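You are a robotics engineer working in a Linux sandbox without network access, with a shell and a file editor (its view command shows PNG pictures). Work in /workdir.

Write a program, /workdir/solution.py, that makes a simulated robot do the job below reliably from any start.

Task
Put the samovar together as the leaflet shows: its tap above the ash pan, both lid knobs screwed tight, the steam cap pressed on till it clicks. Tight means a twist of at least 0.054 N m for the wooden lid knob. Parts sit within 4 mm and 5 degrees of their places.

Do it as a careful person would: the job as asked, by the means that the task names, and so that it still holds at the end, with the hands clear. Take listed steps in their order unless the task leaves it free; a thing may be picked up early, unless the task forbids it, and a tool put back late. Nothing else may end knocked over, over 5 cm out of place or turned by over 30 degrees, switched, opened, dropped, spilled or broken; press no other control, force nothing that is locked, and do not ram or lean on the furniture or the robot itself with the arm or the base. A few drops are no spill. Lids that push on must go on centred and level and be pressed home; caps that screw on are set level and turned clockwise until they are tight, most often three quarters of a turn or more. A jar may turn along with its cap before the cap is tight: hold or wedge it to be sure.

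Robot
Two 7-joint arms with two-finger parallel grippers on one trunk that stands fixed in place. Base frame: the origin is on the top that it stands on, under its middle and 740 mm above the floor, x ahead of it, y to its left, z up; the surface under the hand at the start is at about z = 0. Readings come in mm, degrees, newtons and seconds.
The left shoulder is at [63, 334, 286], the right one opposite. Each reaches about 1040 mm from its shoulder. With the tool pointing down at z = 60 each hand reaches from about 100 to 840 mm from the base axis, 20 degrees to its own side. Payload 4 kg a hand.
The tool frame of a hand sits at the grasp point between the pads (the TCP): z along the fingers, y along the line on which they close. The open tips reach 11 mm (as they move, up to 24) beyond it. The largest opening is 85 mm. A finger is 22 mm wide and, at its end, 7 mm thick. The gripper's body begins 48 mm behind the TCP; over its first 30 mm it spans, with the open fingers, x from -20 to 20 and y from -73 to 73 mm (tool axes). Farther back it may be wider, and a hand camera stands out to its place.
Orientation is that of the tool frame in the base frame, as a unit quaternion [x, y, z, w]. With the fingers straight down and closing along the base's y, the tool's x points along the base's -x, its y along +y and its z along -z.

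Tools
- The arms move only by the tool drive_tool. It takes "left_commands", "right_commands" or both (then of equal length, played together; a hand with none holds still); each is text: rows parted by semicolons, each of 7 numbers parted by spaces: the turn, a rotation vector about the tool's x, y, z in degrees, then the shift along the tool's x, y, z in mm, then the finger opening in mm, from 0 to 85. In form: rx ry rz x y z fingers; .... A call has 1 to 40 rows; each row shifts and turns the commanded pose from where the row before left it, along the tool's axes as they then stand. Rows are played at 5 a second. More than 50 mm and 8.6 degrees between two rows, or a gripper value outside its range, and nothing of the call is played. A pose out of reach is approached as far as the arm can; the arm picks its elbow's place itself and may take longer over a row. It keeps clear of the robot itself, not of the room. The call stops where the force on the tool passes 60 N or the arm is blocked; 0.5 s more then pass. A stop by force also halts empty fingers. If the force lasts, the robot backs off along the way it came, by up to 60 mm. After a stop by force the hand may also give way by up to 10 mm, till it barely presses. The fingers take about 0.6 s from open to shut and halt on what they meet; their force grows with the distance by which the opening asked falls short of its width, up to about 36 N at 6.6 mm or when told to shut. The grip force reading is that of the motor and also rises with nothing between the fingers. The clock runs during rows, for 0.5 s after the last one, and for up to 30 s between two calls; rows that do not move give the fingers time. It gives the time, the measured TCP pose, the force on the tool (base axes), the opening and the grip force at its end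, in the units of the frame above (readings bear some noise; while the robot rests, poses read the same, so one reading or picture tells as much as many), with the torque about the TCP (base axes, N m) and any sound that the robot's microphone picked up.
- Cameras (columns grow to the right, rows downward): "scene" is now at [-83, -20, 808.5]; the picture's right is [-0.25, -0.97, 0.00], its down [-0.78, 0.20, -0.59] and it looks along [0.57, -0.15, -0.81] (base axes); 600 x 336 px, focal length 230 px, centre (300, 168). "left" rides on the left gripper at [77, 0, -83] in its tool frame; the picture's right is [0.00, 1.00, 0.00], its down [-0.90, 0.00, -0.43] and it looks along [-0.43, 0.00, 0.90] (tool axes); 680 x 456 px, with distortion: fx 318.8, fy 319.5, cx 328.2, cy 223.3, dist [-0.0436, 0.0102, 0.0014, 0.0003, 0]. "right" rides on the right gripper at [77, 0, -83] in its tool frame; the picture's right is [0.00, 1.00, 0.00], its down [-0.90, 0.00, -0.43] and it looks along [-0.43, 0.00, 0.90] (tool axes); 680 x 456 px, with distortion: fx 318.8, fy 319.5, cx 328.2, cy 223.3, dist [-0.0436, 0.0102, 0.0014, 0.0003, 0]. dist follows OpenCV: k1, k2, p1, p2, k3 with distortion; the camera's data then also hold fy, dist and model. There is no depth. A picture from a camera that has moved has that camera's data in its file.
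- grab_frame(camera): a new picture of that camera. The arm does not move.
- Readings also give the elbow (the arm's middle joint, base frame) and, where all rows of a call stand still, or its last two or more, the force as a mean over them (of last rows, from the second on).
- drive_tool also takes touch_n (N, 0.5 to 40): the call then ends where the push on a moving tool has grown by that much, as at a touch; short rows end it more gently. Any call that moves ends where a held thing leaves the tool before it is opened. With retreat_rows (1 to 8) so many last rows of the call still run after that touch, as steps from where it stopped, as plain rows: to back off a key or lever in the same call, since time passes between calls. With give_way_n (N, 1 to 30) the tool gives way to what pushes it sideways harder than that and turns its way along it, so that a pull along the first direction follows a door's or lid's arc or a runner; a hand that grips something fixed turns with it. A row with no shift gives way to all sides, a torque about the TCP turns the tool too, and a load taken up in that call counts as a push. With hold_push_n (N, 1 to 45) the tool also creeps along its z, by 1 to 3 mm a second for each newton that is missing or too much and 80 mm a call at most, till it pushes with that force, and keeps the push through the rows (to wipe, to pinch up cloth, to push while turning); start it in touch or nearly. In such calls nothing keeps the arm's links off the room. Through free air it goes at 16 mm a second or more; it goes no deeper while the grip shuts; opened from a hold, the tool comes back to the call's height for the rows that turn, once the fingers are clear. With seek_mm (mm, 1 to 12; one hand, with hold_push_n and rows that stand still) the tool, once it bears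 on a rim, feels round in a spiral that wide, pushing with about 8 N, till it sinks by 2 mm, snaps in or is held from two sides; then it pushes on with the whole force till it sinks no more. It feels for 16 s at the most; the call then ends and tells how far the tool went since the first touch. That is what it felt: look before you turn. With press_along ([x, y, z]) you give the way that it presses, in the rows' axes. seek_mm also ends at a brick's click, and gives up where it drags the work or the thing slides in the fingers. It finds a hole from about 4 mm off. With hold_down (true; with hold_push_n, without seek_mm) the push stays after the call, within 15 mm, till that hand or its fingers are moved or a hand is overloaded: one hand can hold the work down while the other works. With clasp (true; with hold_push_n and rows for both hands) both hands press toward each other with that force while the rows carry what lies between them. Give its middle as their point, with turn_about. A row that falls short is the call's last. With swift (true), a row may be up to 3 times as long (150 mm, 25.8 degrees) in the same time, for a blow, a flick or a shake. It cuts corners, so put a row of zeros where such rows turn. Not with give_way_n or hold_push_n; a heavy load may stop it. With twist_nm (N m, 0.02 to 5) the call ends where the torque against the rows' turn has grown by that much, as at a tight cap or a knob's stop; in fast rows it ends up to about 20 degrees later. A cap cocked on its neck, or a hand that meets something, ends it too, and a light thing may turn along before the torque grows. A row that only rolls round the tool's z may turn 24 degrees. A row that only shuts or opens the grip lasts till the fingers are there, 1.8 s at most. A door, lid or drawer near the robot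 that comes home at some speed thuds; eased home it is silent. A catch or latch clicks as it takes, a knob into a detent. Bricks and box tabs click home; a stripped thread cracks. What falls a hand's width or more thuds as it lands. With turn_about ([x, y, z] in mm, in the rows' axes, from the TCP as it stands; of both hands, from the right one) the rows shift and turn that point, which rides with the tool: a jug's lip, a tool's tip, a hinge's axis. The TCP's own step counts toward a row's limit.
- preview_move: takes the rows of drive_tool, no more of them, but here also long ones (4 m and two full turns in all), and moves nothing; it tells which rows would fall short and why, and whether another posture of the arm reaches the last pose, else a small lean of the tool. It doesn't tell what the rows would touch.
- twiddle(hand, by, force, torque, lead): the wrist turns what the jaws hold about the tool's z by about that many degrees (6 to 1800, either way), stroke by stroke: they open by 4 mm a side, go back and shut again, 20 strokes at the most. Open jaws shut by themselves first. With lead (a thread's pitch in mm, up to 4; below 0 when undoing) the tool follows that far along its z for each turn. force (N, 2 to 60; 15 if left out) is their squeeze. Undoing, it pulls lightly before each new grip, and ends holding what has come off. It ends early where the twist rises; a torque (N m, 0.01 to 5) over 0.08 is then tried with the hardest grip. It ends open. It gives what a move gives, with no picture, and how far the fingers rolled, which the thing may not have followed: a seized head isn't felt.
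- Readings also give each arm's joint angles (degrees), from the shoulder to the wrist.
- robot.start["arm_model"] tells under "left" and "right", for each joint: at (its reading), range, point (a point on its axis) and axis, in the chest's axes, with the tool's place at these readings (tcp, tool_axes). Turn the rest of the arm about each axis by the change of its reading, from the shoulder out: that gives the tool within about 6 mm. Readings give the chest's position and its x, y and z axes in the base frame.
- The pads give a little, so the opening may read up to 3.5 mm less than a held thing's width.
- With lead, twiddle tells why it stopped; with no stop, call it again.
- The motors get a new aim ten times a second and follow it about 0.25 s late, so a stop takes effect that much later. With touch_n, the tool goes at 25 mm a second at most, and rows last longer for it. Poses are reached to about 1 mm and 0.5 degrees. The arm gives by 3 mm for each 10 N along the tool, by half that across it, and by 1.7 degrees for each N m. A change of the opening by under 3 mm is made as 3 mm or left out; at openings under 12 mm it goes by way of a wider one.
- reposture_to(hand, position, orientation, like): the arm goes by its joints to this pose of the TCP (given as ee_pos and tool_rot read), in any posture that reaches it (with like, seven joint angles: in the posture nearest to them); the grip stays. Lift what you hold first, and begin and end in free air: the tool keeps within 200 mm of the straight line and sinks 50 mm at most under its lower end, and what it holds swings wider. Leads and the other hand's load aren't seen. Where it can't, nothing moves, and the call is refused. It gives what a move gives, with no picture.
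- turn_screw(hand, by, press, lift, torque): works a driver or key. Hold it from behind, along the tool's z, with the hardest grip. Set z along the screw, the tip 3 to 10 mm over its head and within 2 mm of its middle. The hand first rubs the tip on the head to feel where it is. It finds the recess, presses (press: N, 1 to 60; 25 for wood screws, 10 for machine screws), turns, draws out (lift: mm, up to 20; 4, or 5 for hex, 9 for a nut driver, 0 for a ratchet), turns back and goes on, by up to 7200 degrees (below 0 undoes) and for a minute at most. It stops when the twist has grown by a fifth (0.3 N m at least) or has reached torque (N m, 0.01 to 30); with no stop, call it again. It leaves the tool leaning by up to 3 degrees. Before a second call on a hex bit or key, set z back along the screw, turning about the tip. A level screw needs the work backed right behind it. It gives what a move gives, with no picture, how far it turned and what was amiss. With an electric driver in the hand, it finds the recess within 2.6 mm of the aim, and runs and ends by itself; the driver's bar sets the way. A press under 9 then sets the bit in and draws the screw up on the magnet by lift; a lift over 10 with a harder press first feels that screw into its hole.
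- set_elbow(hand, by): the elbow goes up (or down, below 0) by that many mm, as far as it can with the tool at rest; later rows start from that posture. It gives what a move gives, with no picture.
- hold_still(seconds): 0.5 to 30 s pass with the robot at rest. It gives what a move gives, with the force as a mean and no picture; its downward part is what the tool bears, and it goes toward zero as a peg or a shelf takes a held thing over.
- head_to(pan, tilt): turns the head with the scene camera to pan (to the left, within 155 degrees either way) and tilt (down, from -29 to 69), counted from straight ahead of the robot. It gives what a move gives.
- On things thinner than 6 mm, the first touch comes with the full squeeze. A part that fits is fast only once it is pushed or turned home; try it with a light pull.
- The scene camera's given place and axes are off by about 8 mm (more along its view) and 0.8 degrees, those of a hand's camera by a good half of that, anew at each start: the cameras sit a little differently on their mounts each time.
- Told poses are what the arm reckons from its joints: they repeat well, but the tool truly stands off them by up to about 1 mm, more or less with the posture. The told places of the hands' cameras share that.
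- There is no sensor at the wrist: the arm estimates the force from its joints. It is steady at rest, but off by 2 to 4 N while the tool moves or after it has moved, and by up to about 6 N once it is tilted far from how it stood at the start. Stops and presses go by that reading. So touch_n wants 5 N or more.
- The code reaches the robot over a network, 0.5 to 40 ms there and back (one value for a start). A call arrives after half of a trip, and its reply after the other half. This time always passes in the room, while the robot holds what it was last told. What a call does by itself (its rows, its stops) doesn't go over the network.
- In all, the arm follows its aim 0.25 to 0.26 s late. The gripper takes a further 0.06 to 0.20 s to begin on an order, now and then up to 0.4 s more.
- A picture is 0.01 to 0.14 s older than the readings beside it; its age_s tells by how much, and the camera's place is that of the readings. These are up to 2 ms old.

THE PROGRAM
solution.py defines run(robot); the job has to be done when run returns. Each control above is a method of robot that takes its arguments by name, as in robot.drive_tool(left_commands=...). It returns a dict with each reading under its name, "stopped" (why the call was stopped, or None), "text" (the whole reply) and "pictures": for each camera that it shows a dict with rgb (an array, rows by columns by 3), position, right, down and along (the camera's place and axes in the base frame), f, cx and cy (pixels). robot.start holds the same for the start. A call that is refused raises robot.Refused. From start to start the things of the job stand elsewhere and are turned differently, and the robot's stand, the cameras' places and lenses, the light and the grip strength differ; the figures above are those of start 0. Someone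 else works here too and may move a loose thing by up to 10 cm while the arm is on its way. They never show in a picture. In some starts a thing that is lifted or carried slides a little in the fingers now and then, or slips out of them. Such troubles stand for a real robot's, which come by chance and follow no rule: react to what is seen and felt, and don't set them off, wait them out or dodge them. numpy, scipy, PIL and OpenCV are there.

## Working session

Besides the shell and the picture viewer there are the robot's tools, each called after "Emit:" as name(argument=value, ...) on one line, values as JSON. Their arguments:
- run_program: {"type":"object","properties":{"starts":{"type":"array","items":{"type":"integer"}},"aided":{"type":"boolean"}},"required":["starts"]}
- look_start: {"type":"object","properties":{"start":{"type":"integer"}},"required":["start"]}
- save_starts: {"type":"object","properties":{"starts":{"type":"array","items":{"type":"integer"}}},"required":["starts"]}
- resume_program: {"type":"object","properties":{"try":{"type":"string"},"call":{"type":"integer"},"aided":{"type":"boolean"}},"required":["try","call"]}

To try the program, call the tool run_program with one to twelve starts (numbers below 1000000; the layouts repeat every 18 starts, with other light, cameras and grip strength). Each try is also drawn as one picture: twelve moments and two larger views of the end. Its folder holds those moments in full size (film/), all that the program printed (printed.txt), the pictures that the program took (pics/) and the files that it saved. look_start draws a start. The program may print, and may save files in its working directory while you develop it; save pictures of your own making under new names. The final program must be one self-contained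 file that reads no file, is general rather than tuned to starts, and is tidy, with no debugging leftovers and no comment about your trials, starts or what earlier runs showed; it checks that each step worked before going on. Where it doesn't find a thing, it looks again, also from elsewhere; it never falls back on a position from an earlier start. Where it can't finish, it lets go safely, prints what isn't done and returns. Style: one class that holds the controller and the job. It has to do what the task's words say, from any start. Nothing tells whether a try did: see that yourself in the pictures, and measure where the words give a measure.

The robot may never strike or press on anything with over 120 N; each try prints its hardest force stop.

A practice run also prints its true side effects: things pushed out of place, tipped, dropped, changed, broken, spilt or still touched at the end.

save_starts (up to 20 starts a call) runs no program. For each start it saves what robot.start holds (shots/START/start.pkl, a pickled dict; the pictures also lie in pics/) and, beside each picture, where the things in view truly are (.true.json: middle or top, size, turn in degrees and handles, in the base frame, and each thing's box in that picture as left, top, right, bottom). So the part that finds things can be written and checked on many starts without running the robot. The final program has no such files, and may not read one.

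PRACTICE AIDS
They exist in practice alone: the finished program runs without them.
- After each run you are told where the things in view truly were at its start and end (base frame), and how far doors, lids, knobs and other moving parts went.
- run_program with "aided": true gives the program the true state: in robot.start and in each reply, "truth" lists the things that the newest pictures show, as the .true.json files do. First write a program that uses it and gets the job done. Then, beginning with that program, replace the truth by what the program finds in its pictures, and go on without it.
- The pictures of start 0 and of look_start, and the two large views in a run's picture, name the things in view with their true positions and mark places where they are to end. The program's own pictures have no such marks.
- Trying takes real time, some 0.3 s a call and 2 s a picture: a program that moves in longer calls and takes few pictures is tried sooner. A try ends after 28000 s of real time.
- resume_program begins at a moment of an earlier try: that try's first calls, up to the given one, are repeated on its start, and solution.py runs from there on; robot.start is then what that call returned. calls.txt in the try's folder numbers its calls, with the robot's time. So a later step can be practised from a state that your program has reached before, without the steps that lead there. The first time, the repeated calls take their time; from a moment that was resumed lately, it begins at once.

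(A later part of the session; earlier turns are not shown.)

View /workdir/runs/011_start5/film.png

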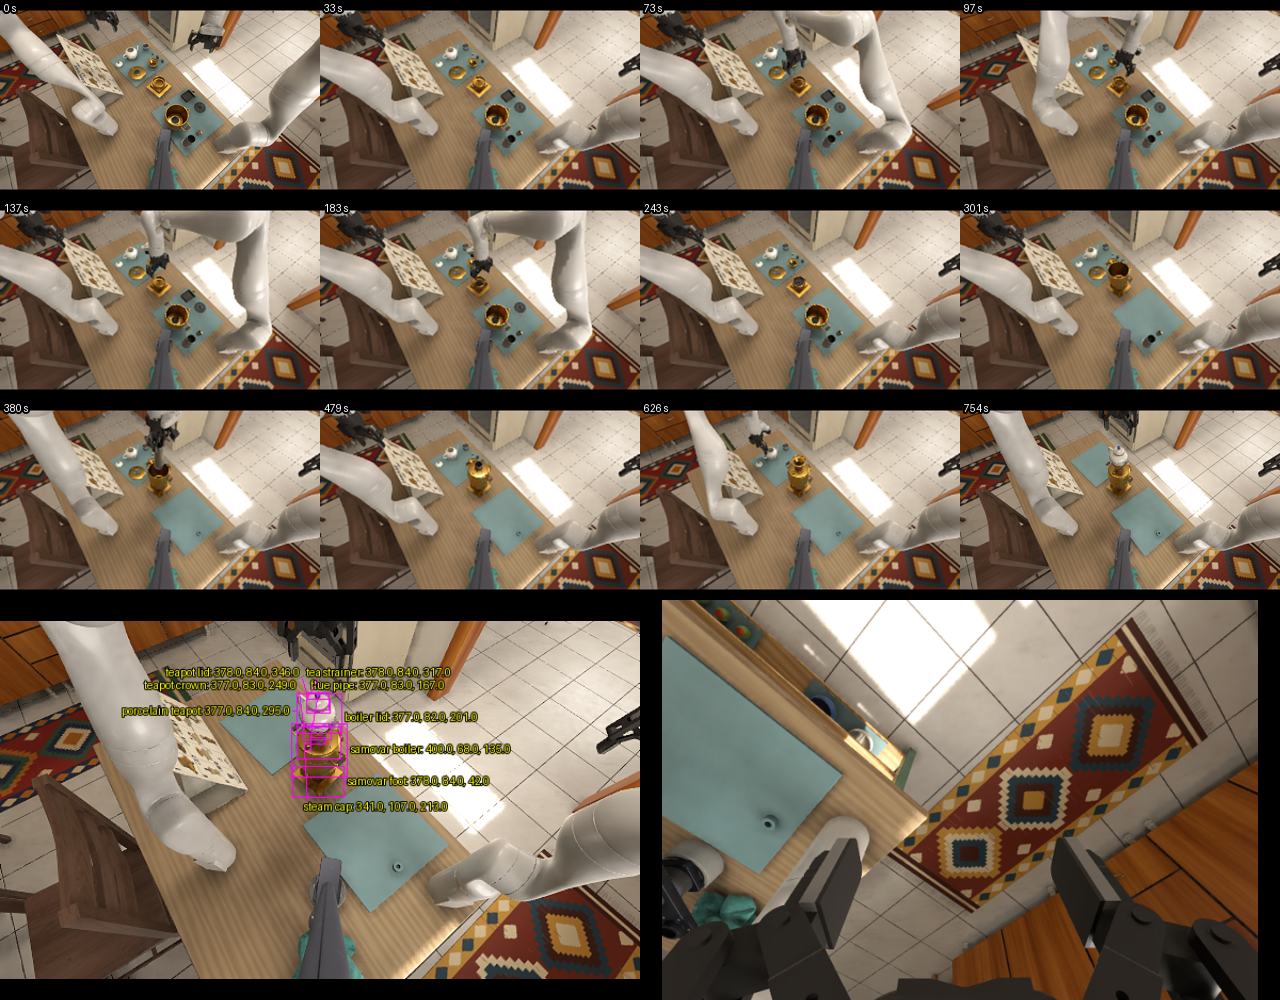

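```bash
cd /workdir && ls && wc -l src/*.py dev.py && cat src/a_geom.py src/b_models.py
```

```text
ba.py
base_dev.py
build.py
dat.py
dev.py
fake.py
kin0.py
leaf.py
lg.py
ln.sh
models_dev.py
models_init.py
mont.py
off.py
ov.py
pics
pos.pkl
refine.py
runs
shots
solution.py
src
start0
t1.py
tmp1.py
x1.py
x2.py
x3.py
  204 src/a_geom.py
  124 src/b_models.py
  175 src/c_vision.py
   71 src/d_arm.py
   38 src/e_steps.py
  314 src/f_job.py
   76 dev.py
 1002 total
"""Assemble the samovar: find each part by its 3-D edge model, carry it, seat it, check it."""
from functools import lru_cache, reduce
from itertools import product
from types import SimpleNamespace as Record

import cv2
import numpy as np
from scipy.ndimage import binary_erosion
from scipy.spatial import cKDTree
from scipy.spatial.transform import Rotation

UP = np.array([0.0, 0.0, 1.0])


# ---------------------------------------------------------------- poses (4 x 4, mm and degrees)

def unit(v):
    return v / np.maximum(np.linalg.norm(v, axis=-1, keepdims=True), 1e-9)


def wrap(angle, period=360):
    return (angle + period / 2) % period - period / 2


def frame(at=(0, 0, 0), turn=(0, 0, 0)):
    """The pose at a point, turned by a rotation vector."""
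    pose = np.eye(4)
    pose[:3, :3] = Rotation.from_rotvec(np.radians(turn)).as_matrix()
    pose[:3, 3] = at
    return pose


def upright(at, yaw):
    return frame(at, (0, 0, yaw))


def inverse(pose):
    return np.linalg.inv(pose)


def carry(pose, points):
    return np.asarray(points, float) @ pose[:3, :3].T + pose[:3, 3]


def turn_of(pose):
    return Rotation.from_matrix(pose[:3, :3]).as_rotvec(degrees=True)


def yaw_of(pose):
    return np.degrees(np.arctan2(pose[1, 0] - pose[0, 1], pose[0, 0] + pose[1, 1]))


def tilt_of(pose):
    return np.degrees(np.arccos(np.clip(pose[2, 2], -1, 1)))


def moved(pose, shift=(0, 0, 0), turn=(0, 0, 0)):
    """The pose shifted along, and turned in place about, the axes of the outer frame."""
    out = frame(turn=turn) @ pose
    out[:3, 3] = pose[:3, 3] + shift
    return out


def raised(pose, height):
    return moved(pose, UP * height)


def aimed(at, axis):
    """A pose at a point whose z runs along the axis."""
    axis = unit(np.asarray(axis, float))
    hinge = np.cross(UP, axis)
    angle = np.degrees(np.arctan2(np.linalg.norm(hinge), axis[2]))
    return frame(at, unit(hinge + [1e-7, 0, 0]) * angle)


# ---------------------------------------------------------------- shapes
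# A shape lists samples of its edges (point, tangent, the normals of the two faces that meet there,
# and how plainly the edge shows when it is no outline) and can tell which points lie inside it.

def spaced(a, b, step=2.0):
    count = max(1, int(round(np.linalg.norm(b - a) / step)))
    return a + (b - a) * ((np.arange(count) + 0.5) / count)[:, None]


def edge_rows(points, tangent, first, second, crease):
    rows = np.empty((len(points), 13))
    rows[:, 0:3], rows[:, 3:6], rows[:, 6:9], rows[:, 9:12], rows[:, 12] = points, tangent, first, second, crease
    return rows


def area_test(outline):
    """A test for points lying within a plane outline."""
    low = outline.min(0) - 1
    size = ((outline.max(0) + 1 - low) * 4).astype(int)
    mask = np.zeros(size[::-1] + 1, np.uint8)
    cv2.fillPoly(mask, [np.round((outline - low) * 4).astype(np.int32)], 1)
    return lambda u, v: mask[np.clip(np.round((v - low[1]) * 4), 0, size[1]).astype(int),
                             np.clip(np.round((u - low[0]) * 4), 0, size[0]).astype(int)] > 0


def placed(rows, inside, pose):
    rows = rows.copy()
    rows[:, :12] = (rows[:, :12].reshape(-1, 3) @ pose[:3, :3].T).reshape(-1, 12)
    rows[:, :3] += pose[:3, 3]
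    back = inverse(pose)
    return Record(rows=rows, inside=lambda points: inside(carry(back, points)))


def lathe(profile, at=(0, 0, 0), axis=UP, crease=0.3):
    """A turned shape; the profile is a closed line of (radius, height), up the outside and down the inside."""
    profile = np.array(profile, float)
    following = np.roll(profile, -1, axis=0)
    ways = unit(following - profile)
    count = 8 * int(np.clip(profile[:, 0].max() / 3, 3, 16))
    angles = np.arange(count) * 2 * np.pi / count

    def around(radial, height, offset=0.0):
        return np.c_[radial * np.cos(angles + offset), radial * np.sin(angles + offset), np.full(count, height)]

    rows, half = [], np.pi / count
    for start, end, way, before in zip(profile, following, ways, np.roll(ways, 1, axis=0)):
        normal, earlier = (way[1], -way[0]), (before[1], -before[0])
        if start[0] > 0:
            rows.append(edge_rows(around(*start), around(1, 0, np.pi / 2), around(*earlier), around(*normal),
                                  crease * (way @ before < 0.8)))
        if abs(way[1]) > 0.2 and start[0] + end[0] > 0:
            rows += [edge_rows(around(*point), around(*way), around(*normal, -half), around(*normal, half), 0)
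                     for point in spaced(start, end)]
    within = area_test(profile)
    return placed(np.vstack(rows), lambda p: within(np.hypot(p[:, 0], p[:, 1]), p[:, 2]), aimed(at, axis))


def prism(outline, low, high, pose=np.eye(4), crease=0.3):
    """An anticlockwise outline in x and y, drawn out from one height to another."""
    outline = np.array(outline, float)
    corners = np.c_[outline, np.zeros(len(outline))]
    following = np.roll(corners, -1, axis=0)
    normals = np.cross(unit(following - corners), UP)
    rows = []
    for start, end, normal, earlier in zip(corners, following, normals, np.roll(normals, 1, axis=0)):
        rows.append(edge_rows(spaced(start + UP * low, start + UP * high), UP, earlier, normal, crease))
        for height, face in ((low, -UP), (high, UP)):
            rows.append(edge_rows(spaced(start, end) + UP * height, unit(end - start), normal, face, crease))
    within = area_test(outline)
    return placed(np.vstack(rows), lambda p: within(p[:, 0], p[:, 1]) & (p[:, 2] >= low) & (p[:, 2] <= high), pose)


def block(xs, ys, zs, crease=0.3):
    (left, right), (front, back) = sorted(xs), sorted(ys)
    return prism([(left, front), (right, front), (right, back), (left, back)], *zs, crease=crease)


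def rod(*knots):
    """A bent round bar through knots of (x, y, z, radius)."""
    knots, pieces = np.array(knots, float), []
    for a, b in zip(knots, knots[1:]):
        length = np.linalg.norm(b[:3] - a[:3])
        piece = lathe([(0, 0), (a[3], 0), (b[3], length), (0, length)], a[:3], b[:3] - a[:3], crease=0)
        piece.rows = piece.rows[np.abs(piece.rows[:, 3:6] @ unit(b[:3] - a[:3])) > 0.5]
        pieces.append(piece)
    return pieces


def thinned(points, spacing):
    cells = (points // spacing).astype(int) @ [1, 1000, 1000000]
    return points[np.unique(cells, return_index=True)[1]]


def solid(shapes):
    """Shapes joined into one body, with a grid of the millimetre cubes that it fills and points on its skin."""
    rows = np.vstack([shape.rows for shape in shapes])
    owner = np.repeat(np.arange(len(shapes)), [len(shape.rows) for shape in shapes])
    beside = 0.7 * (rows[:, 6:9] - rows[:, 9:12])
    seam = np.any([(owner != number) & (shape.inside(rows[:, :3] + beside) | shape.inside(rows[:, :3] - beside))
                   for number, shape in enumerate(shapes)], axis=0)
    low = np.floor(rows[:, :3].min(0)) - 2
    filled = np.zeros((rows[:, :3].max(0) - low + 4).astype(int), bool)
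    for shape in shapes:
        a = np.maximum((shape.rows[:, :3].min(0) - low - 1).astype(int), 1)
        b = np.minimum((shape.rows[:, :3].max(0) - low + 2).astype(int), np.array(filled.shape) - 1)
        for level in range(a[2], b[2]):
            cells = np.mgrid[a[0]:b[0], a[1]:b[1], level:level + 1].reshape(3, -1).T
            filled[a[0]:b[0], a[1]:b[1], level] |= shape.inside(cells + low + 0.5).reshape((b - a)[:2])
    skin = np.argwhere(filled & ~binary_erosion(filled)) + low + 0.5
    return Record(rows=rows, seam=seam, low=low, filled=filled, skin=thinned(skin, 3), rough=thinned(skin, 12))


def blocked(body, pose, points, eye):
    """Which of the points the body hides from the eye."""
    back = inverse(pose)
    start = carry(back, points) - body.low
    way = unit(carry(back, eye) - body.low - start) + 1e-9
    size = np.array(body.filled.shape)
    a, b = -start / way, (size - start) / way
    enter = np.maximum(np.minimum(a, b).max(1), 0)
    leave = np.minimum(np.maximum(a, b).min(1), np.linalg.norm(points - eye, axis=1) - 25)
    hidden = leave > enter
    if hidden.any():
        steps = np.arange(0, (leave - enter)[hidden].max(), 1.0)
        along = np.minimum(enter[hidden, None] + steps, leave[hidden, None]).astype(np.float32)
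        cells = [np.clip(start[hidden, i, None] + along * way[hidden, i, None], 0, size[i] - 1).astype(np.int16)
                 for i in range(3)]
        hidden[hidden] = body.filled[tuple(cells)].any(1)
    return hidden


# ---------------------------------------------------------------- the kit
# Each part stands on z = 0 of its own frame; in the finished samovar all frames are turned alike,
# with the tap and the ash pan's front towards -y and the teapot's spout towards -x.

def foot_shapes():
    ball = [(0, 0), (5, 0), (9, 5), (9, 10), (6, 14), (0, 14)]
    return [block((-61.5, 61.5), (-61.5, 61.5), (14, 20)), block((-42, 42), (-42, 42), (44, 48)),
            block((-30.5, 30.5), (30, 42), (20, 44), crease=0),
            lathe([(30, 48), (42, 48), (42, 84), (38.5, 84), (38.5, 66), (30, 66)]),
            *[block((side * 30.5, side * 42), (-42, 42), (20, 44)) for side in (-1, 1)],
            *[lathe(ball, (x, y, 0), crease=0) for x in (-51, 51) for y in (-51, 51)]]


def pan_shapes():
    handle = [(0, 0), (4, 0), (4, 6.5), (7.9, 10.4), (7.9, 18.3), (4, 21.4), (0, 21.4)]
    return [block((-29.2, 29.2), (-22.7, 46), (0, 22), crease=0.1), block((-34.6, 34.6), (-25.4, -22.7), (0, 25.4)),
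            lathe(handle, (0, -25.4, 13), (0, -1, 0), crease=0)]


def boiler_shapes():
    shapes = [lathe([(43, 0), (46, 0), (46, 16), (54, 25), (61.5, 40), (64.4, 60), (65, 80), (64, 100), (60.5, 125),
                     (57.5, 125), (61, 100), (62, 70), (58, 42), (46.5, 17), (24.5, 17), (24.5, 29.5), (22, 29.5),
                     (22, 12), (43, 12)]),
              lathe([(0, 24.5), (9.8, 24.5), (9.8, 50), (6.8, 50), (6.8, 28), (0, 28)], (0, -95, 0)),
              *rod((0, -57, 38.4, 4.9), (0, -86, 38.4, 4.9)),
              *rod((0, -104, 36.7, 4), (0, -113.5, 34.8, 4), (0, -116.5, 29.5, 4), (0, -116.5, 12, 3.1))]
    for side in (-1, 1):
        grip = [(0, -15), (5, -15), (6, -9), (6, 9), (5, 15), (0, 15)]
        shapes.append(lathe(grip, (side * 88.7, 0, 105.3), (0, 1, 0), crease=0))
        for y in (-20.4, 20.4):
            shapes += rod((side * 60, y, 99, 2.1), (side * 84, y, 105.3, 2.1), (side * 88.7, 0.8 * y, 105.3, 2.1))
    return shapes


def plug_shapes():
    key = [(4.8, 28), (13.9, 38), (10, 47.7), (0, 54), (-10, 47.7), (-13.9, 38), (-4.8, 28)]
    return [lathe([(0, 0), (5.9, 0), (5.9, 21.3), (8.4, 21.3), (8.4, 24), (4.1, 24), (4.1, 28), (0, 28)]),
            prism(key, -2.6, 2.6, frame(turn=(90, 0, 0)))]


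def lid_shapes():
    return [lathe([(54, 0), (56.5, 0), (56.5, 6), (61.3, 6), (61.3, 9.1), (57, 12.5), (24.8, 12.5), (24.8, 18.6),
                   (21.7, 18.6), (21.7, 9), (54, 9)]),
            lathe([(0, 12), (4.7, 12), (4.7, 19), (0, 19)], (0, 44, 0)),
            *[lathe([(0, 12), (2.6, 12), (2.6, 21), (0, 21)], (x, 0, 0)) for x in (-47, 47)]]


def teapot_shapes():
    return [lathe([(0, 0), (32, 0), (32, 7), (38, 15), (42.5, 25), (44.3, 35), (43.2, 45), (38, 55), (27, 62.5),
                   (26.5, 65.6), (23.8, 65.6), (23.8, 61), (39, 45), (39, 22), (27, 5), (0, 5)], crease=0.15),
            *rod((36, 0, 52, 4), (61, 0, 54.4, 4), (69, 0, 47.2, 4), (68.7, 0, 32.5, 4), (62.8, 0, 25.3, 4),
                 (40, 0, 21.2, 4)),
            *rod((-41, 0, 26, 7.5), (-56.5, 0, 29.9, 6), (-60.4, 0, 40, 5.2), (-63.5, 0, 51.2, 4.4),
                 (-72.8, 0, 60.2, 3.8))]


def leaflet_shapes():
    side_on = frame(turn=np.ones(3) * 120 / np.sqrt(3))
    return [prism([(-96, 0), (96, 0), (62, 265), (54, 265)], -210, 210, side_on)]


def turned(*profile, crease=0.3):
    return lambda: [lathe(profile, crease=crease)]


SHAPES = {
    'foot': foot_shapes, 'ash pan': pan_shapes, 'boiler': boiler_shapes, 'tap plug': plug_shapes, 'lid': lid_shapes,
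    'teapot': teapot_shapes, 'leaflet': leaflet_shapes,
    'grate': turned((0, 0), (36.3, 0), (36.3, 5), (3.8, 5), (3.8, 11.2), (7, 14.4), (7, 26), (6, 27), (0, 27)),
    'flue pipe': turned((18.4, 0), (20.9, 0), (20.9, 13), (26, 13), (26, 17), (20.9, 17), (20.9, 149.8),
                        (18.4, 149.8)),
    'steam cap': turned((0, 0), (7.9, 0), (7.9, 13.2), (3.3, 17.3), (0, 17.3), crease=0),
    'knob': turned((0, 0), (7.2, 0), (10.4, 10), (10.4, 21.5), (6.8, 25.6), (0, 25.6), crease=0),
    'crown': turned((22, 0), (24.6, 0), (24.6, 14.4), (38.3, 31), (38.3, 40.7), (35.7, 40.7), (35.7, 33.7),
                    (27, 33.7), (18.5, 14), (22, 14)),
    'strainer': turned((0, 0), (18.5, 0), (21, 3.7), (22.8, 31.7), (26.9, 31.7), (26.9, 40.6), (20.8, 40.6),
                       (18, 3), (0, 3)),
    'teapot lid': turned((0, 0), (18.5, 0), (18.5, 6.3), (26, 6.3), (26, 7.6), (18.8, 12.4), (4.5, 16.5), (4.5, 18.5),
                         (6.7, 21), (6.7, 26.8), (3.8, 29.5), (0, 29.5), crease=0),
}


def finger_reach(opening):
    """How far the finger tips stand beyond the TCP."""
    return 24 - 57.2 + np.sqrt(57.2 ** 2 - (opening / 2 - 6) ** 2)


def hand_shapes(opening):
    """The gripper with its camera, in the tool frame."""
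    side_on = frame(turn=np.ones(3) * 120 / np.sqrt(3))
    tip, pad = finger_reach(opening), opening / 2
    knuckle = (62 + 0.07 * opening, -68 - 0.28 * opening)

    def link(a, b, half_width):
        a, b = np.array(a), np.array(b)
        along = 7 * unit(b - a)
        across = along[::-1] * [-1, 1]
        corners = [a - along - across, b + along - across, b + along + across, a - along + across]
        return prism(corners, -half_width, half_width, side_on)

    shapes = [prism([(-43, -80), (43, -80), (22, -48), (-22, -48)], -20, 20, side_on),
              lathe([(0, -160), (43, -160), (43, -90), (25, -80), (0, -80)]),
              block((-56, -35), (-22, 22), (-128, -80)), block((40, 84), (-15, 15), (-128, -104)),
              prism([(-45, -30), (45, -30), (45, -3), (-45, -3)], -18, 18,
                    frame((77, 0, -83), (0, -25.5, 0)) @ side_on)]
    for side in (-1, 1):
        shapes += [block((-11, 11), (side * pad, side * (pad + 7)), (tip - 38, tip)),
                   block((-8.5, 8.5), (side * (pad + 7), side * (pad + 13.5)), (tip - 45, tip - 6)),
                   link((side * (pad + 9), tip - 46), (side * (pad + 26), tip - 52), 13.5),
                   link((side * 13, -84), (side * (pad + 9), tip - 47), 19),
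                   link((side * (pad + 26), tip - 52), (side * knuckle[0], knuckle[1]), 13.5)]
    return shapes


@lru_cache(maxsize=None)
def body_of(kind):
    return solid(SHAPES[kind]())


@lru_cache(maxsize=None)
def hand_body(opening):
    return solid(hand_shapes(opening))
```

```bash
cd /workdir && cat src/c_vision.py src/d_arm.py src/e_steps.py
```

```text
# ---------------------------------------------------------------- pictures

MOUNT_LEEWAY = np.array([4, 4, 5, 0.6, 0.6, 0.6])


def make_view(picture, mount=np.eye(4)):
    """A picture with its lens, its camera's pose and its colour gradients."""
    told = np.eye(4)
    u, _, vt = np.linalg.svd(np.array([picture['right'], picture['down'], picture['along']]).T)
    told[:3, :3], told[:3, 3] = u @ vt, picture['position']
    rgb = np.ascontiguousarray(picture['rgb'])
    lab = cv2.cvtColor(cv2.GaussianBlur(rgb.astype(np.float32) / 255, (0, 0), 0.8), cv2.COLOR_RGB2Lab)
    lab *= np.float32([1.0, 1.5, 1.5])
    return Record(rgb=rgb, told=told, pose=told @ mount, dist=np.array(picture.get('dist', np.zeros(5)), float),
                  focal=np.array([picture['f'], picture.get('fy', picture['f'])]),
                  centre=np.array([picture['cx'], picture['cy']]), size=np.array(rgb.shape[1::-1]),
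                  du=cv2.Sobel(lab, -1, 1, 0, scale=1 / 8), dv=cv2.Sobel(lab, -1, 0, 1, scale=1 / 8), screens=[])


def project(view, points):
    local = (points - view.pose[:3, 3]) @ view.pose[:3, :3]
    depth = np.maximum(local[..., 2], 1e-3)
    x, y = np.clip(local[..., 0] / depth, -2, 2), np.clip(local[..., 1] / depth, -2, 2)
    k1, k2, p1, p2, _ = view.dist
    r2 = x * x + y * y
    grow = 1 + r2 * (k1 + k2 * r2)
    bent = [x * grow + 2 * p1 * x * y + p2 * (r2 + 2 * x * x), y * grow + 2 * p2 * x * y + p1 * (r2 + 2 * y * y)]
    return np.stack(bent, -1) * view.focal + view.centre


def in_picture(view, pixels, margin=4):
    return ((pixels > margin) & (pixels < view.size - 1 - margin)).all(-1)


def sample(image, pixels):
    grid = pixels.astype(np.float32).reshape(len(pixels), -1, 2)
    values = cv2.remap(image, grid, None, cv2.INTER_LINEAR, borderMode=cv2.BORDER_REPLICATE)
    return values.reshape(pixels.shape[:-1] + image.shape[2:])


def shown_edges(view, body, pose, others=()):
    """Indices and weights of the body's edge samples that the view shows, about 3 pixels apart."""
    rows, eye = body.rows, view.pose[:3, 3]
    sight = carry(inverse(pose), eye) - rows[:, :3]
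    first, second = (sight * rows[:, 6:9]).sum(1) > 0, (sight * rows[:, 9:12]).sum(1) > 0
    weight = np.where(first != second, 1.0, rows[:, 12] * first) * ~body.seam
    index = np.flatnonzero(weight)
    pixels = project(view, carry(pose, rows[index, :3]))
    index = index[in_picture(view, pixels)]
    clear = carry(pose, rows[index, :3] + 1.3 * unit(rows[index, 6:9] + rows[index, 9:12]))
    for other, place in [*view.screens, (body, pose), *others]:
        if len(index):
            keep = ~blocked(other, place, clear, eye)
            index, clear = index[keep], clear[keep]
    index = index[np.argsort(-weight[index], kind='stable')]
    cells = (project(view, carry(pose, rows[index, :3])) // 2.5).astype(int) @ [1, 1000]
    index = index[np.unique(cells, return_index=True)[1]]
    return index, weight[index]


def edge_pixels(view, rows, pose):
    """Edge samples as points in the room, as pixels, and as normals in the picture."""
    points = carry(pose, rows[:, :3])
    pixels = project(view, points)
    tangent = unit(project(view, points + 0.1 * rows[:, 3:6] @ pose[:3, :3].T) - pixels)
    return points, pixels, tangent[:, ::-1] * [1, -1]


def edge_strength(view, pixels, normals):
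    """How strongly the picture changes across, rather than along, the given edges."""
    du, dv = sample(view.du, pixels), sample(view.dv, pixels)
    nu, nv = normals[..., :1], normals[..., 1:]
    across, along = np.linalg.norm(du * nu + dv * nv, axis=-1), np.linalg.norm(du * nv - dv * nu, axis=-1)
    return np.maximum(across - along, 0)


def match_edges(view, pixels, normals, scale):
    """For each edge sample, the offset along its normal to the likeliest edge in the picture, and its worth."""
    offsets = np.arange(-np.ceil(2.5 * scale + 1), np.ceil(2.5 * scale + 1) + 0.1, 0.5)
    strength = edge_strength(view, pixels[:, None] + offsets[:, None] * normals[:, None], normals[:, None])
    left, middle, right = strength[:, :-2], strength[:, 1:-1], strength[:, 2:]
    worth = middle ** 2 / (middle ** 2 + 9) * ((middle >= left) & (middle > right))
    best = (worth * middle ** 0.3 * np.exp(-0.5 * (offsets[1:-1] / (1.3 * scale)) ** 2)).argmax(1)
    at = np.arange(len(best)), best
    fine = 0.25 * (left[at] - right[at]) / np.minimum(left[at] - 2 * middle[at] + right[at], -1e-6)
    return offsets[1:-1][best] + np.clip(fine, -0.25, 0.25), worth[at]


def sweep_edges(view, pixels, normals, weight, reach):
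    """Like match_edges, but for the one shift of all samples together that puts most of them on edges."""
    line = np.linspace(-reach, reach, 25)
    shifts, stride = np.stack(np.meshgrid(line, line), -1).reshape(-1, 2), len(pixels) // 120 + 1
    strength = edge_strength(view, pixels[::stride] + shifts[:, None], normals[::stride])
    scores = strength / (strength + 5) @ weight[::stride] / weight[::stride].sum()
    return normals @ shifts[scores.argmax()], np.full(len(pixels), scores.max() - np.median(scores))


def pixel_slopes(view, points, normals):
    """How far each point's pixel moves along its normal for a millimetre along each base axis."""
    pixels = project(view, points)
    return np.stack([((project(view, points + step) - pixels) * normals).sum(1) for step in np.eye(3) * 0.1], 1) * 10


def track(body, pose, leeway, pivot=None):
    """A body whose pose may be fitted; the leeway is in mm and degrees along and about the pivot's axes."""
    return Record(body=body, first=pose, pose=pose, leeway=np.maximum(leeway, 1e-3), change=np.zeros(6),
                  pivot=frame(pose[:3, 3]) if pivot is None else pivot, score=0.0, seen=0.0)


def fit(tracks, views, others=(), scales=(4, 3, 2, 1.5, 1, 1, 0.8), mount=None):
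    """Move the tracks, and the camera's mount if one is given, until their edges lie on those in the views."""
    count = 6 * len(tracks) + 6
    stiffness = np.concatenate([t.leeway for t in tracks] + [MOUNT_LEEWAY if mount else np.full(6, 1e-3)]) ** -2.0
    shown = {}
    for turn, scale in enumerate(scales):
        change = np.concatenate([t.change for t in tracks] + [mount.change if mount else np.zeros(6)])
        normal, pull = np.diag(stiffness), -stiffness * change
        for number, thing in enumerate(tracks):
            slots = np.r_[6 * number:6 * number + 6, count - 6:count]
            around = [*others, *[(t.body, t.pose) for t in tracks if t is not thing]]
            found = thing.seen = 0.0
            for place, view in enumerate(views):
                if turn % 3 == 0:
                    shown[number, place] = shown_edges(view, thing.body, thing.pose, around)
                index, weight = shown[number, place]
                if len(index) < 8:
                    continue
                points, pixels, normals = edge_pixels(view, thing.body.rows[index], thing.pose)
                if scale > 3:
                    offsets, worth = sweep_edges(view, pixels, normals, weight, scale)
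                else:
                    offsets, worth = match_edges(view, pixels, normals, scale)
                slopes = pixel_slopes(view, points, normals)
                rates = np.c_[rates_about(thing.pivot, points, slopes), -rates_about(view.pose, points, slopes)]
                found += (weight * worth * np.exp(-0.5 * (offsets / 1.2) ** 2)).sum()
                thing.seen += weight.sum()
                doubt = 1 + (offsets / scale) ** 2 if scale <= 3 else 1 + 4 * np.mean(offsets ** 2) / scale ** 2
                weight = weight * worth / (doubt ** 2 * min(scale, 1.5) ** 2 * (2 + weight.sum() / 100))
                normal[np.ix_(slots, slots)] += rates.T @ (rates * weight[:, None])
                pull[slots] += rates.T @ (weight * offsets)
            thing.score = found / max(thing.seen, 8)
        change = (change + np.linalg.solve(normal, pull)).reshape(-1, 6)
        for thing, own in zip(tracks, change):
            thing.change = own
            thing.pose = thing.pivot @ frame(own[:3], own[3:]) @ inverse(thing.pivot) @ thing.first
        if mount:
            mount.change = change[-1]
            for view in views:
                view.pose = view.told @ frame(mount.change[:3], mount.change[3:])
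    return tracks[0]


def rates_about(pivot, points, slopes):
    """How far the pixels move for a shift along, and a turn about, each of the pivot's axes."""
    turning = np.radians(np.cross(points - pivot[:3, 3], slopes))
    return np.c_[slopes @ pivot[:3, :3], turning @ pivot[:3, :3]]


def best_shift(views, body, pose, reach, others=(), step=1.5):
    """The level shift of the pose, within the reach, that puts most of the body's edges on edges in the views."""
    line = np.arange(-reach, reach + 0.1, step)
    shifts = np.stack(np.meshgrid(line, line, [0.0]), -1).reshape(-1, 3)
    total, seen = np.zeros(len(shifts)), 0.0
    for view in views:
        index, weight = shown_edges(view, body, pose, others)
        if len(index) >= 8:
            stride = len(index) // 150 + 1
            points, _, normals = edge_pixels(view, body.rows[index[::stride]], pose)
            strength = edge_strength(view, project(view, points + shifts[:, None]), normals)
            total += strength ** 2 / (strength ** 2 + 9) @ weight[::stride] * stride
            seen += weight.sum()
    best = total.argmax()
    return moved(pose, shifts[best] * (seen > 0)), total[best] / max(seen, 8)


# ---------------------------------------------------------------- the arms

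HANDS = ('right', 'left')
SHOULDER = {'left': np.array([60, 330, 285.8]), 'right': np.array([60, -330, 285.8])}
SENSE = {'left': np.array([-1, 1, 1, 1, 1, 1, 1]), 'right': np.array([1, 1, -1, 1, -1, 1, -1])}
LOWEST = np.array([-175, -126, -175, 2, -175, -117, -175])
HIGHEST = np.array([175, 126, 175, 145, 175, 117, 175])
UPPER_ARM, FOREARM, WRIST_TO_TCP = 420.8, 314.4, 309.5
CAMERA = np.array([77.0, 0.0, -83.0])


def pointing_down(at, yaw, lean=0.0, roll=0.0):
    """A tool pose with the fingers down, leant about their closing line and rolled across it."""
    return upright(at, yaw) @ frame(turn=(roll, 0, 0)) @ frame(turn=(0, 180 + lean, 0))


def joint_angles(hand, pose):
    """The angles that reach the pose with the elbow high, and their least distance from a limit."""
    shoulder, wrist = SHOULDER[hand], carry(pose, -WRIST_TO_TCP * UP)
    span = np.linalg.norm(wrist - shoulder)
    if not 200 < span < UPPER_ARM + FOREARM - 4:
        return None, -1.0
    line = (wrist - shoulder) / span
    along = (UPPER_ARM ** 2 - FOREARM ** 2 + span ** 2) / (2 * span)
    upward, swing = unit(UP - line * line[2]), np.radians(np.arange(-40, 41, 5))[:, None]
    outward = np.cos(swing) * upward + np.sin(swing) * np.cross(line, upward)
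    upper = unit(along * line + np.sqrt(UPPER_ARM ** 2 - along ** 2) * outward)
    back = upper[:, :2] @ line[:2] < 0
    first = np.c_[np.arctan2(upper[:, 1], upper[:, 0]) + np.pi * back, np.arccos(upper[:, 2]) * (1 - 2 * back)]
    turn = Rotation.from_euler('ZY', first)
    lower = turn.inv().apply(unit(wrist - shoulder - UPPER_ARM * upper))
    second = np.c_[np.arctan2(lower[:, 1], lower[:, 0]), np.arccos(lower[:, 2])]
    rest = (turn * Rotation.from_euler('ZY', second)).inv().as_matrix() @ (pose[:3, :3] * [-1, -1, 1])
    third = np.c_[np.arctan2(rest[:, 1, 2], rest[:, 0, 2]), np.arccos(np.clip(rest[:, 2, 2], -1, 1)),
                  np.arctan2(rest[:, 2, 1], -rest[:, 2, 0])]
    angles = wrap(np.degrees(np.c_[first, second, third]) * SENSE[hand])
    margins = np.minimum(angles - LOWEST, HIGHEST - angles).min(1)
    best = np.argmax(np.minimum(margins, 15) - np.degrees(np.abs(swing[:, 0])) / 10)
    return angles[best], margins[best]


def arm_at(hand, angles):
    """The tool's pose at these angles, and points along the middle of the arm's links."""
    angles = np.asarray(angles, float) * SENSE[hand]
    pose, joints = frame(SHOULDER[hand]), [SHOULDER[hand]]
    for turns, length in zip(np.split(angles, [2, 4]), (UPPER_ARM, FOREARM, WRIST_TO_TCP)):
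        pose[:3, :3] = pose[:3, :3] @ Rotation.from_euler('ZYZ'[:len(turns)], turns, degrees=True).as_matrix()
        pose[:3, 3] += pose[:3, 2] * length
        joints.append(pose[:3, 3].copy())
    joints[-1] = carry(pose, -170 * UP)
    return pose @ upright((0, 0, 0), 180), np.vstack([spaced(a, b, 40) for a, b in zip(joints, joints[1:])])


def looking_at(point, distance, yaw, lean):
    """The tool pose that shows the point in the open part of the hand camera's picture."""
    pose = pointing_down((0, 0, 0), yaw, lean)
    sight = np.array([-np.sin(np.radians(17.5)), 0, np.cos(np.radians(17.5))])
    return moved(pose, point - carry(pose, CAMERA + distance * sight))


def higher_postures(hand, angles):
    """The posture and ever higher ones: straight up while that is in reach, then drawn back at the shoulder."""
    postures = [np.array(angles)]
    for _ in range(6):
        higher, margin = joint_angles(hand, raised(arm_at(hand, postures[-1])[0], 60))
        if margin < 3 or np.abs(higher - postures[-1]).max() > 45:
            higher = np.clip(postures[-1] + [0, -7, 0, 0, 0, 7, 0], LOWEST + 2, HIGHEST - 2)
        postures.append(higher)
    return [tuple(posture.tolist()) for posture in postures]


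# ---------------------------------------------------------------- the leaflet's steps

ALL_ROUND = range(0, 360, 30)


def step(name, base, seat, depth, grips, spins=(0,), kind=None, way=-UP):
    """A part's seat on its base, how deep and which way it goes in, its grips, and the turns that leave it alike."""
    return Record(name=name, kind=kind or name, base=base, seat=frame(seat), depth=depth, grips=grips, spins=spins,
                  way=np.array(way, float))


def pinches(at, width, bite, yaws=ALL_ROUND, leans=(0, -10, 10, -20, 20), roll=0, spare=14, about=(0,)):
    """Grips as tool poses in the part's frame, with the finger tips a bite beyond the point that they pinch."""
    return [Record(pose=upright((0, 0, 0), turn) @ pointing_down(at, yaw, lean, roll if yaw < 180 else -roll)
                   @ frame(UP * (bite - finger_reach(width))), width=width, opening=min(width + spare, 85), lean=lean)
            for turn in about for yaw in yaws for lean in leans]


STEPS = [
    step('ash pan', 'foot', (0, -19.3, 20), 69, way=(0, 1, 0),
         grips=pinches((0, -41, 13), 15.8, 5, [90], (-20, -30)) + pinches((0, -41, 13), 15.8, 5, [270], (20, 30))),
    step('grate', 'foot', (0, 0, 62.5), 21.5, pinches((0, 0, 20), 14, 9), ALL_ROUND),
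    step('boiler', 'foot', (0, 0, 72.3), 12,
         pinches((0, 60.6, 115), 3, 12, (0, 180), (0, -10, 10), roll=8, spare=22, about=(0, 45, 135, 180, 225, 315))),
    step('tap plug', 'boiler', (0, -95, 28.7), 21.3, pinches((0, 0, 38), 27.8, 7, (90, 270)), (0, 180)),
    step('flue pipe', 'boiler', (0, 0, 19.7), 13, pinches((0, 0, 138), 41.8, 13), ALL_ROUND),
    step('lid', 'boiler', (0, 0, 118), 43, pinches((0, 0, 16), 49.6, 2.5, range(45, 360, 90), (0,), spare=12)),
    step('steam cap', 'lid', (0, 44, 12.5), 7, pinches((0, 0, 9), 15.8, 5), ALL_ROUND),
    step('left knob', 'lid', (-47, 0, 12.5), 9, pinches((0, 0, 16), 20.8, 8, leans=(0,)), ALL_ROUND, 'knob'),
    step('right knob', 'lid', (47, 0, 12.5), 9, pinches((0, 0, 16), 20.8, 8, leans=(0,)), ALL_ROUND, 'knob'),
    step('crown', 'flue pipe', (0, 0, 135.8), 14, pinches((0, 0, 36), 76.6, 9), ALL_ROUND),
    step('teapot', 'crown', (0, 0, 33.7), 7,
         pinches((66, 0, 44), 8, 18, [0], (0, 10, 20)) + pinches((66, 0, 44), 8, 18, [180], (0, -10, -20))),
    step('strainer', 'teapot', (0, 0, 33.9), 31.7, pinches((0, 0, 37), 53.8, 4), ALL_ROUND),
    step('teapot lid', 'strainer', (0, 0, 34.3), 6.3, pinches((0, 0, 24), 13.4, 5.5), ALL_ROUND),
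]
```

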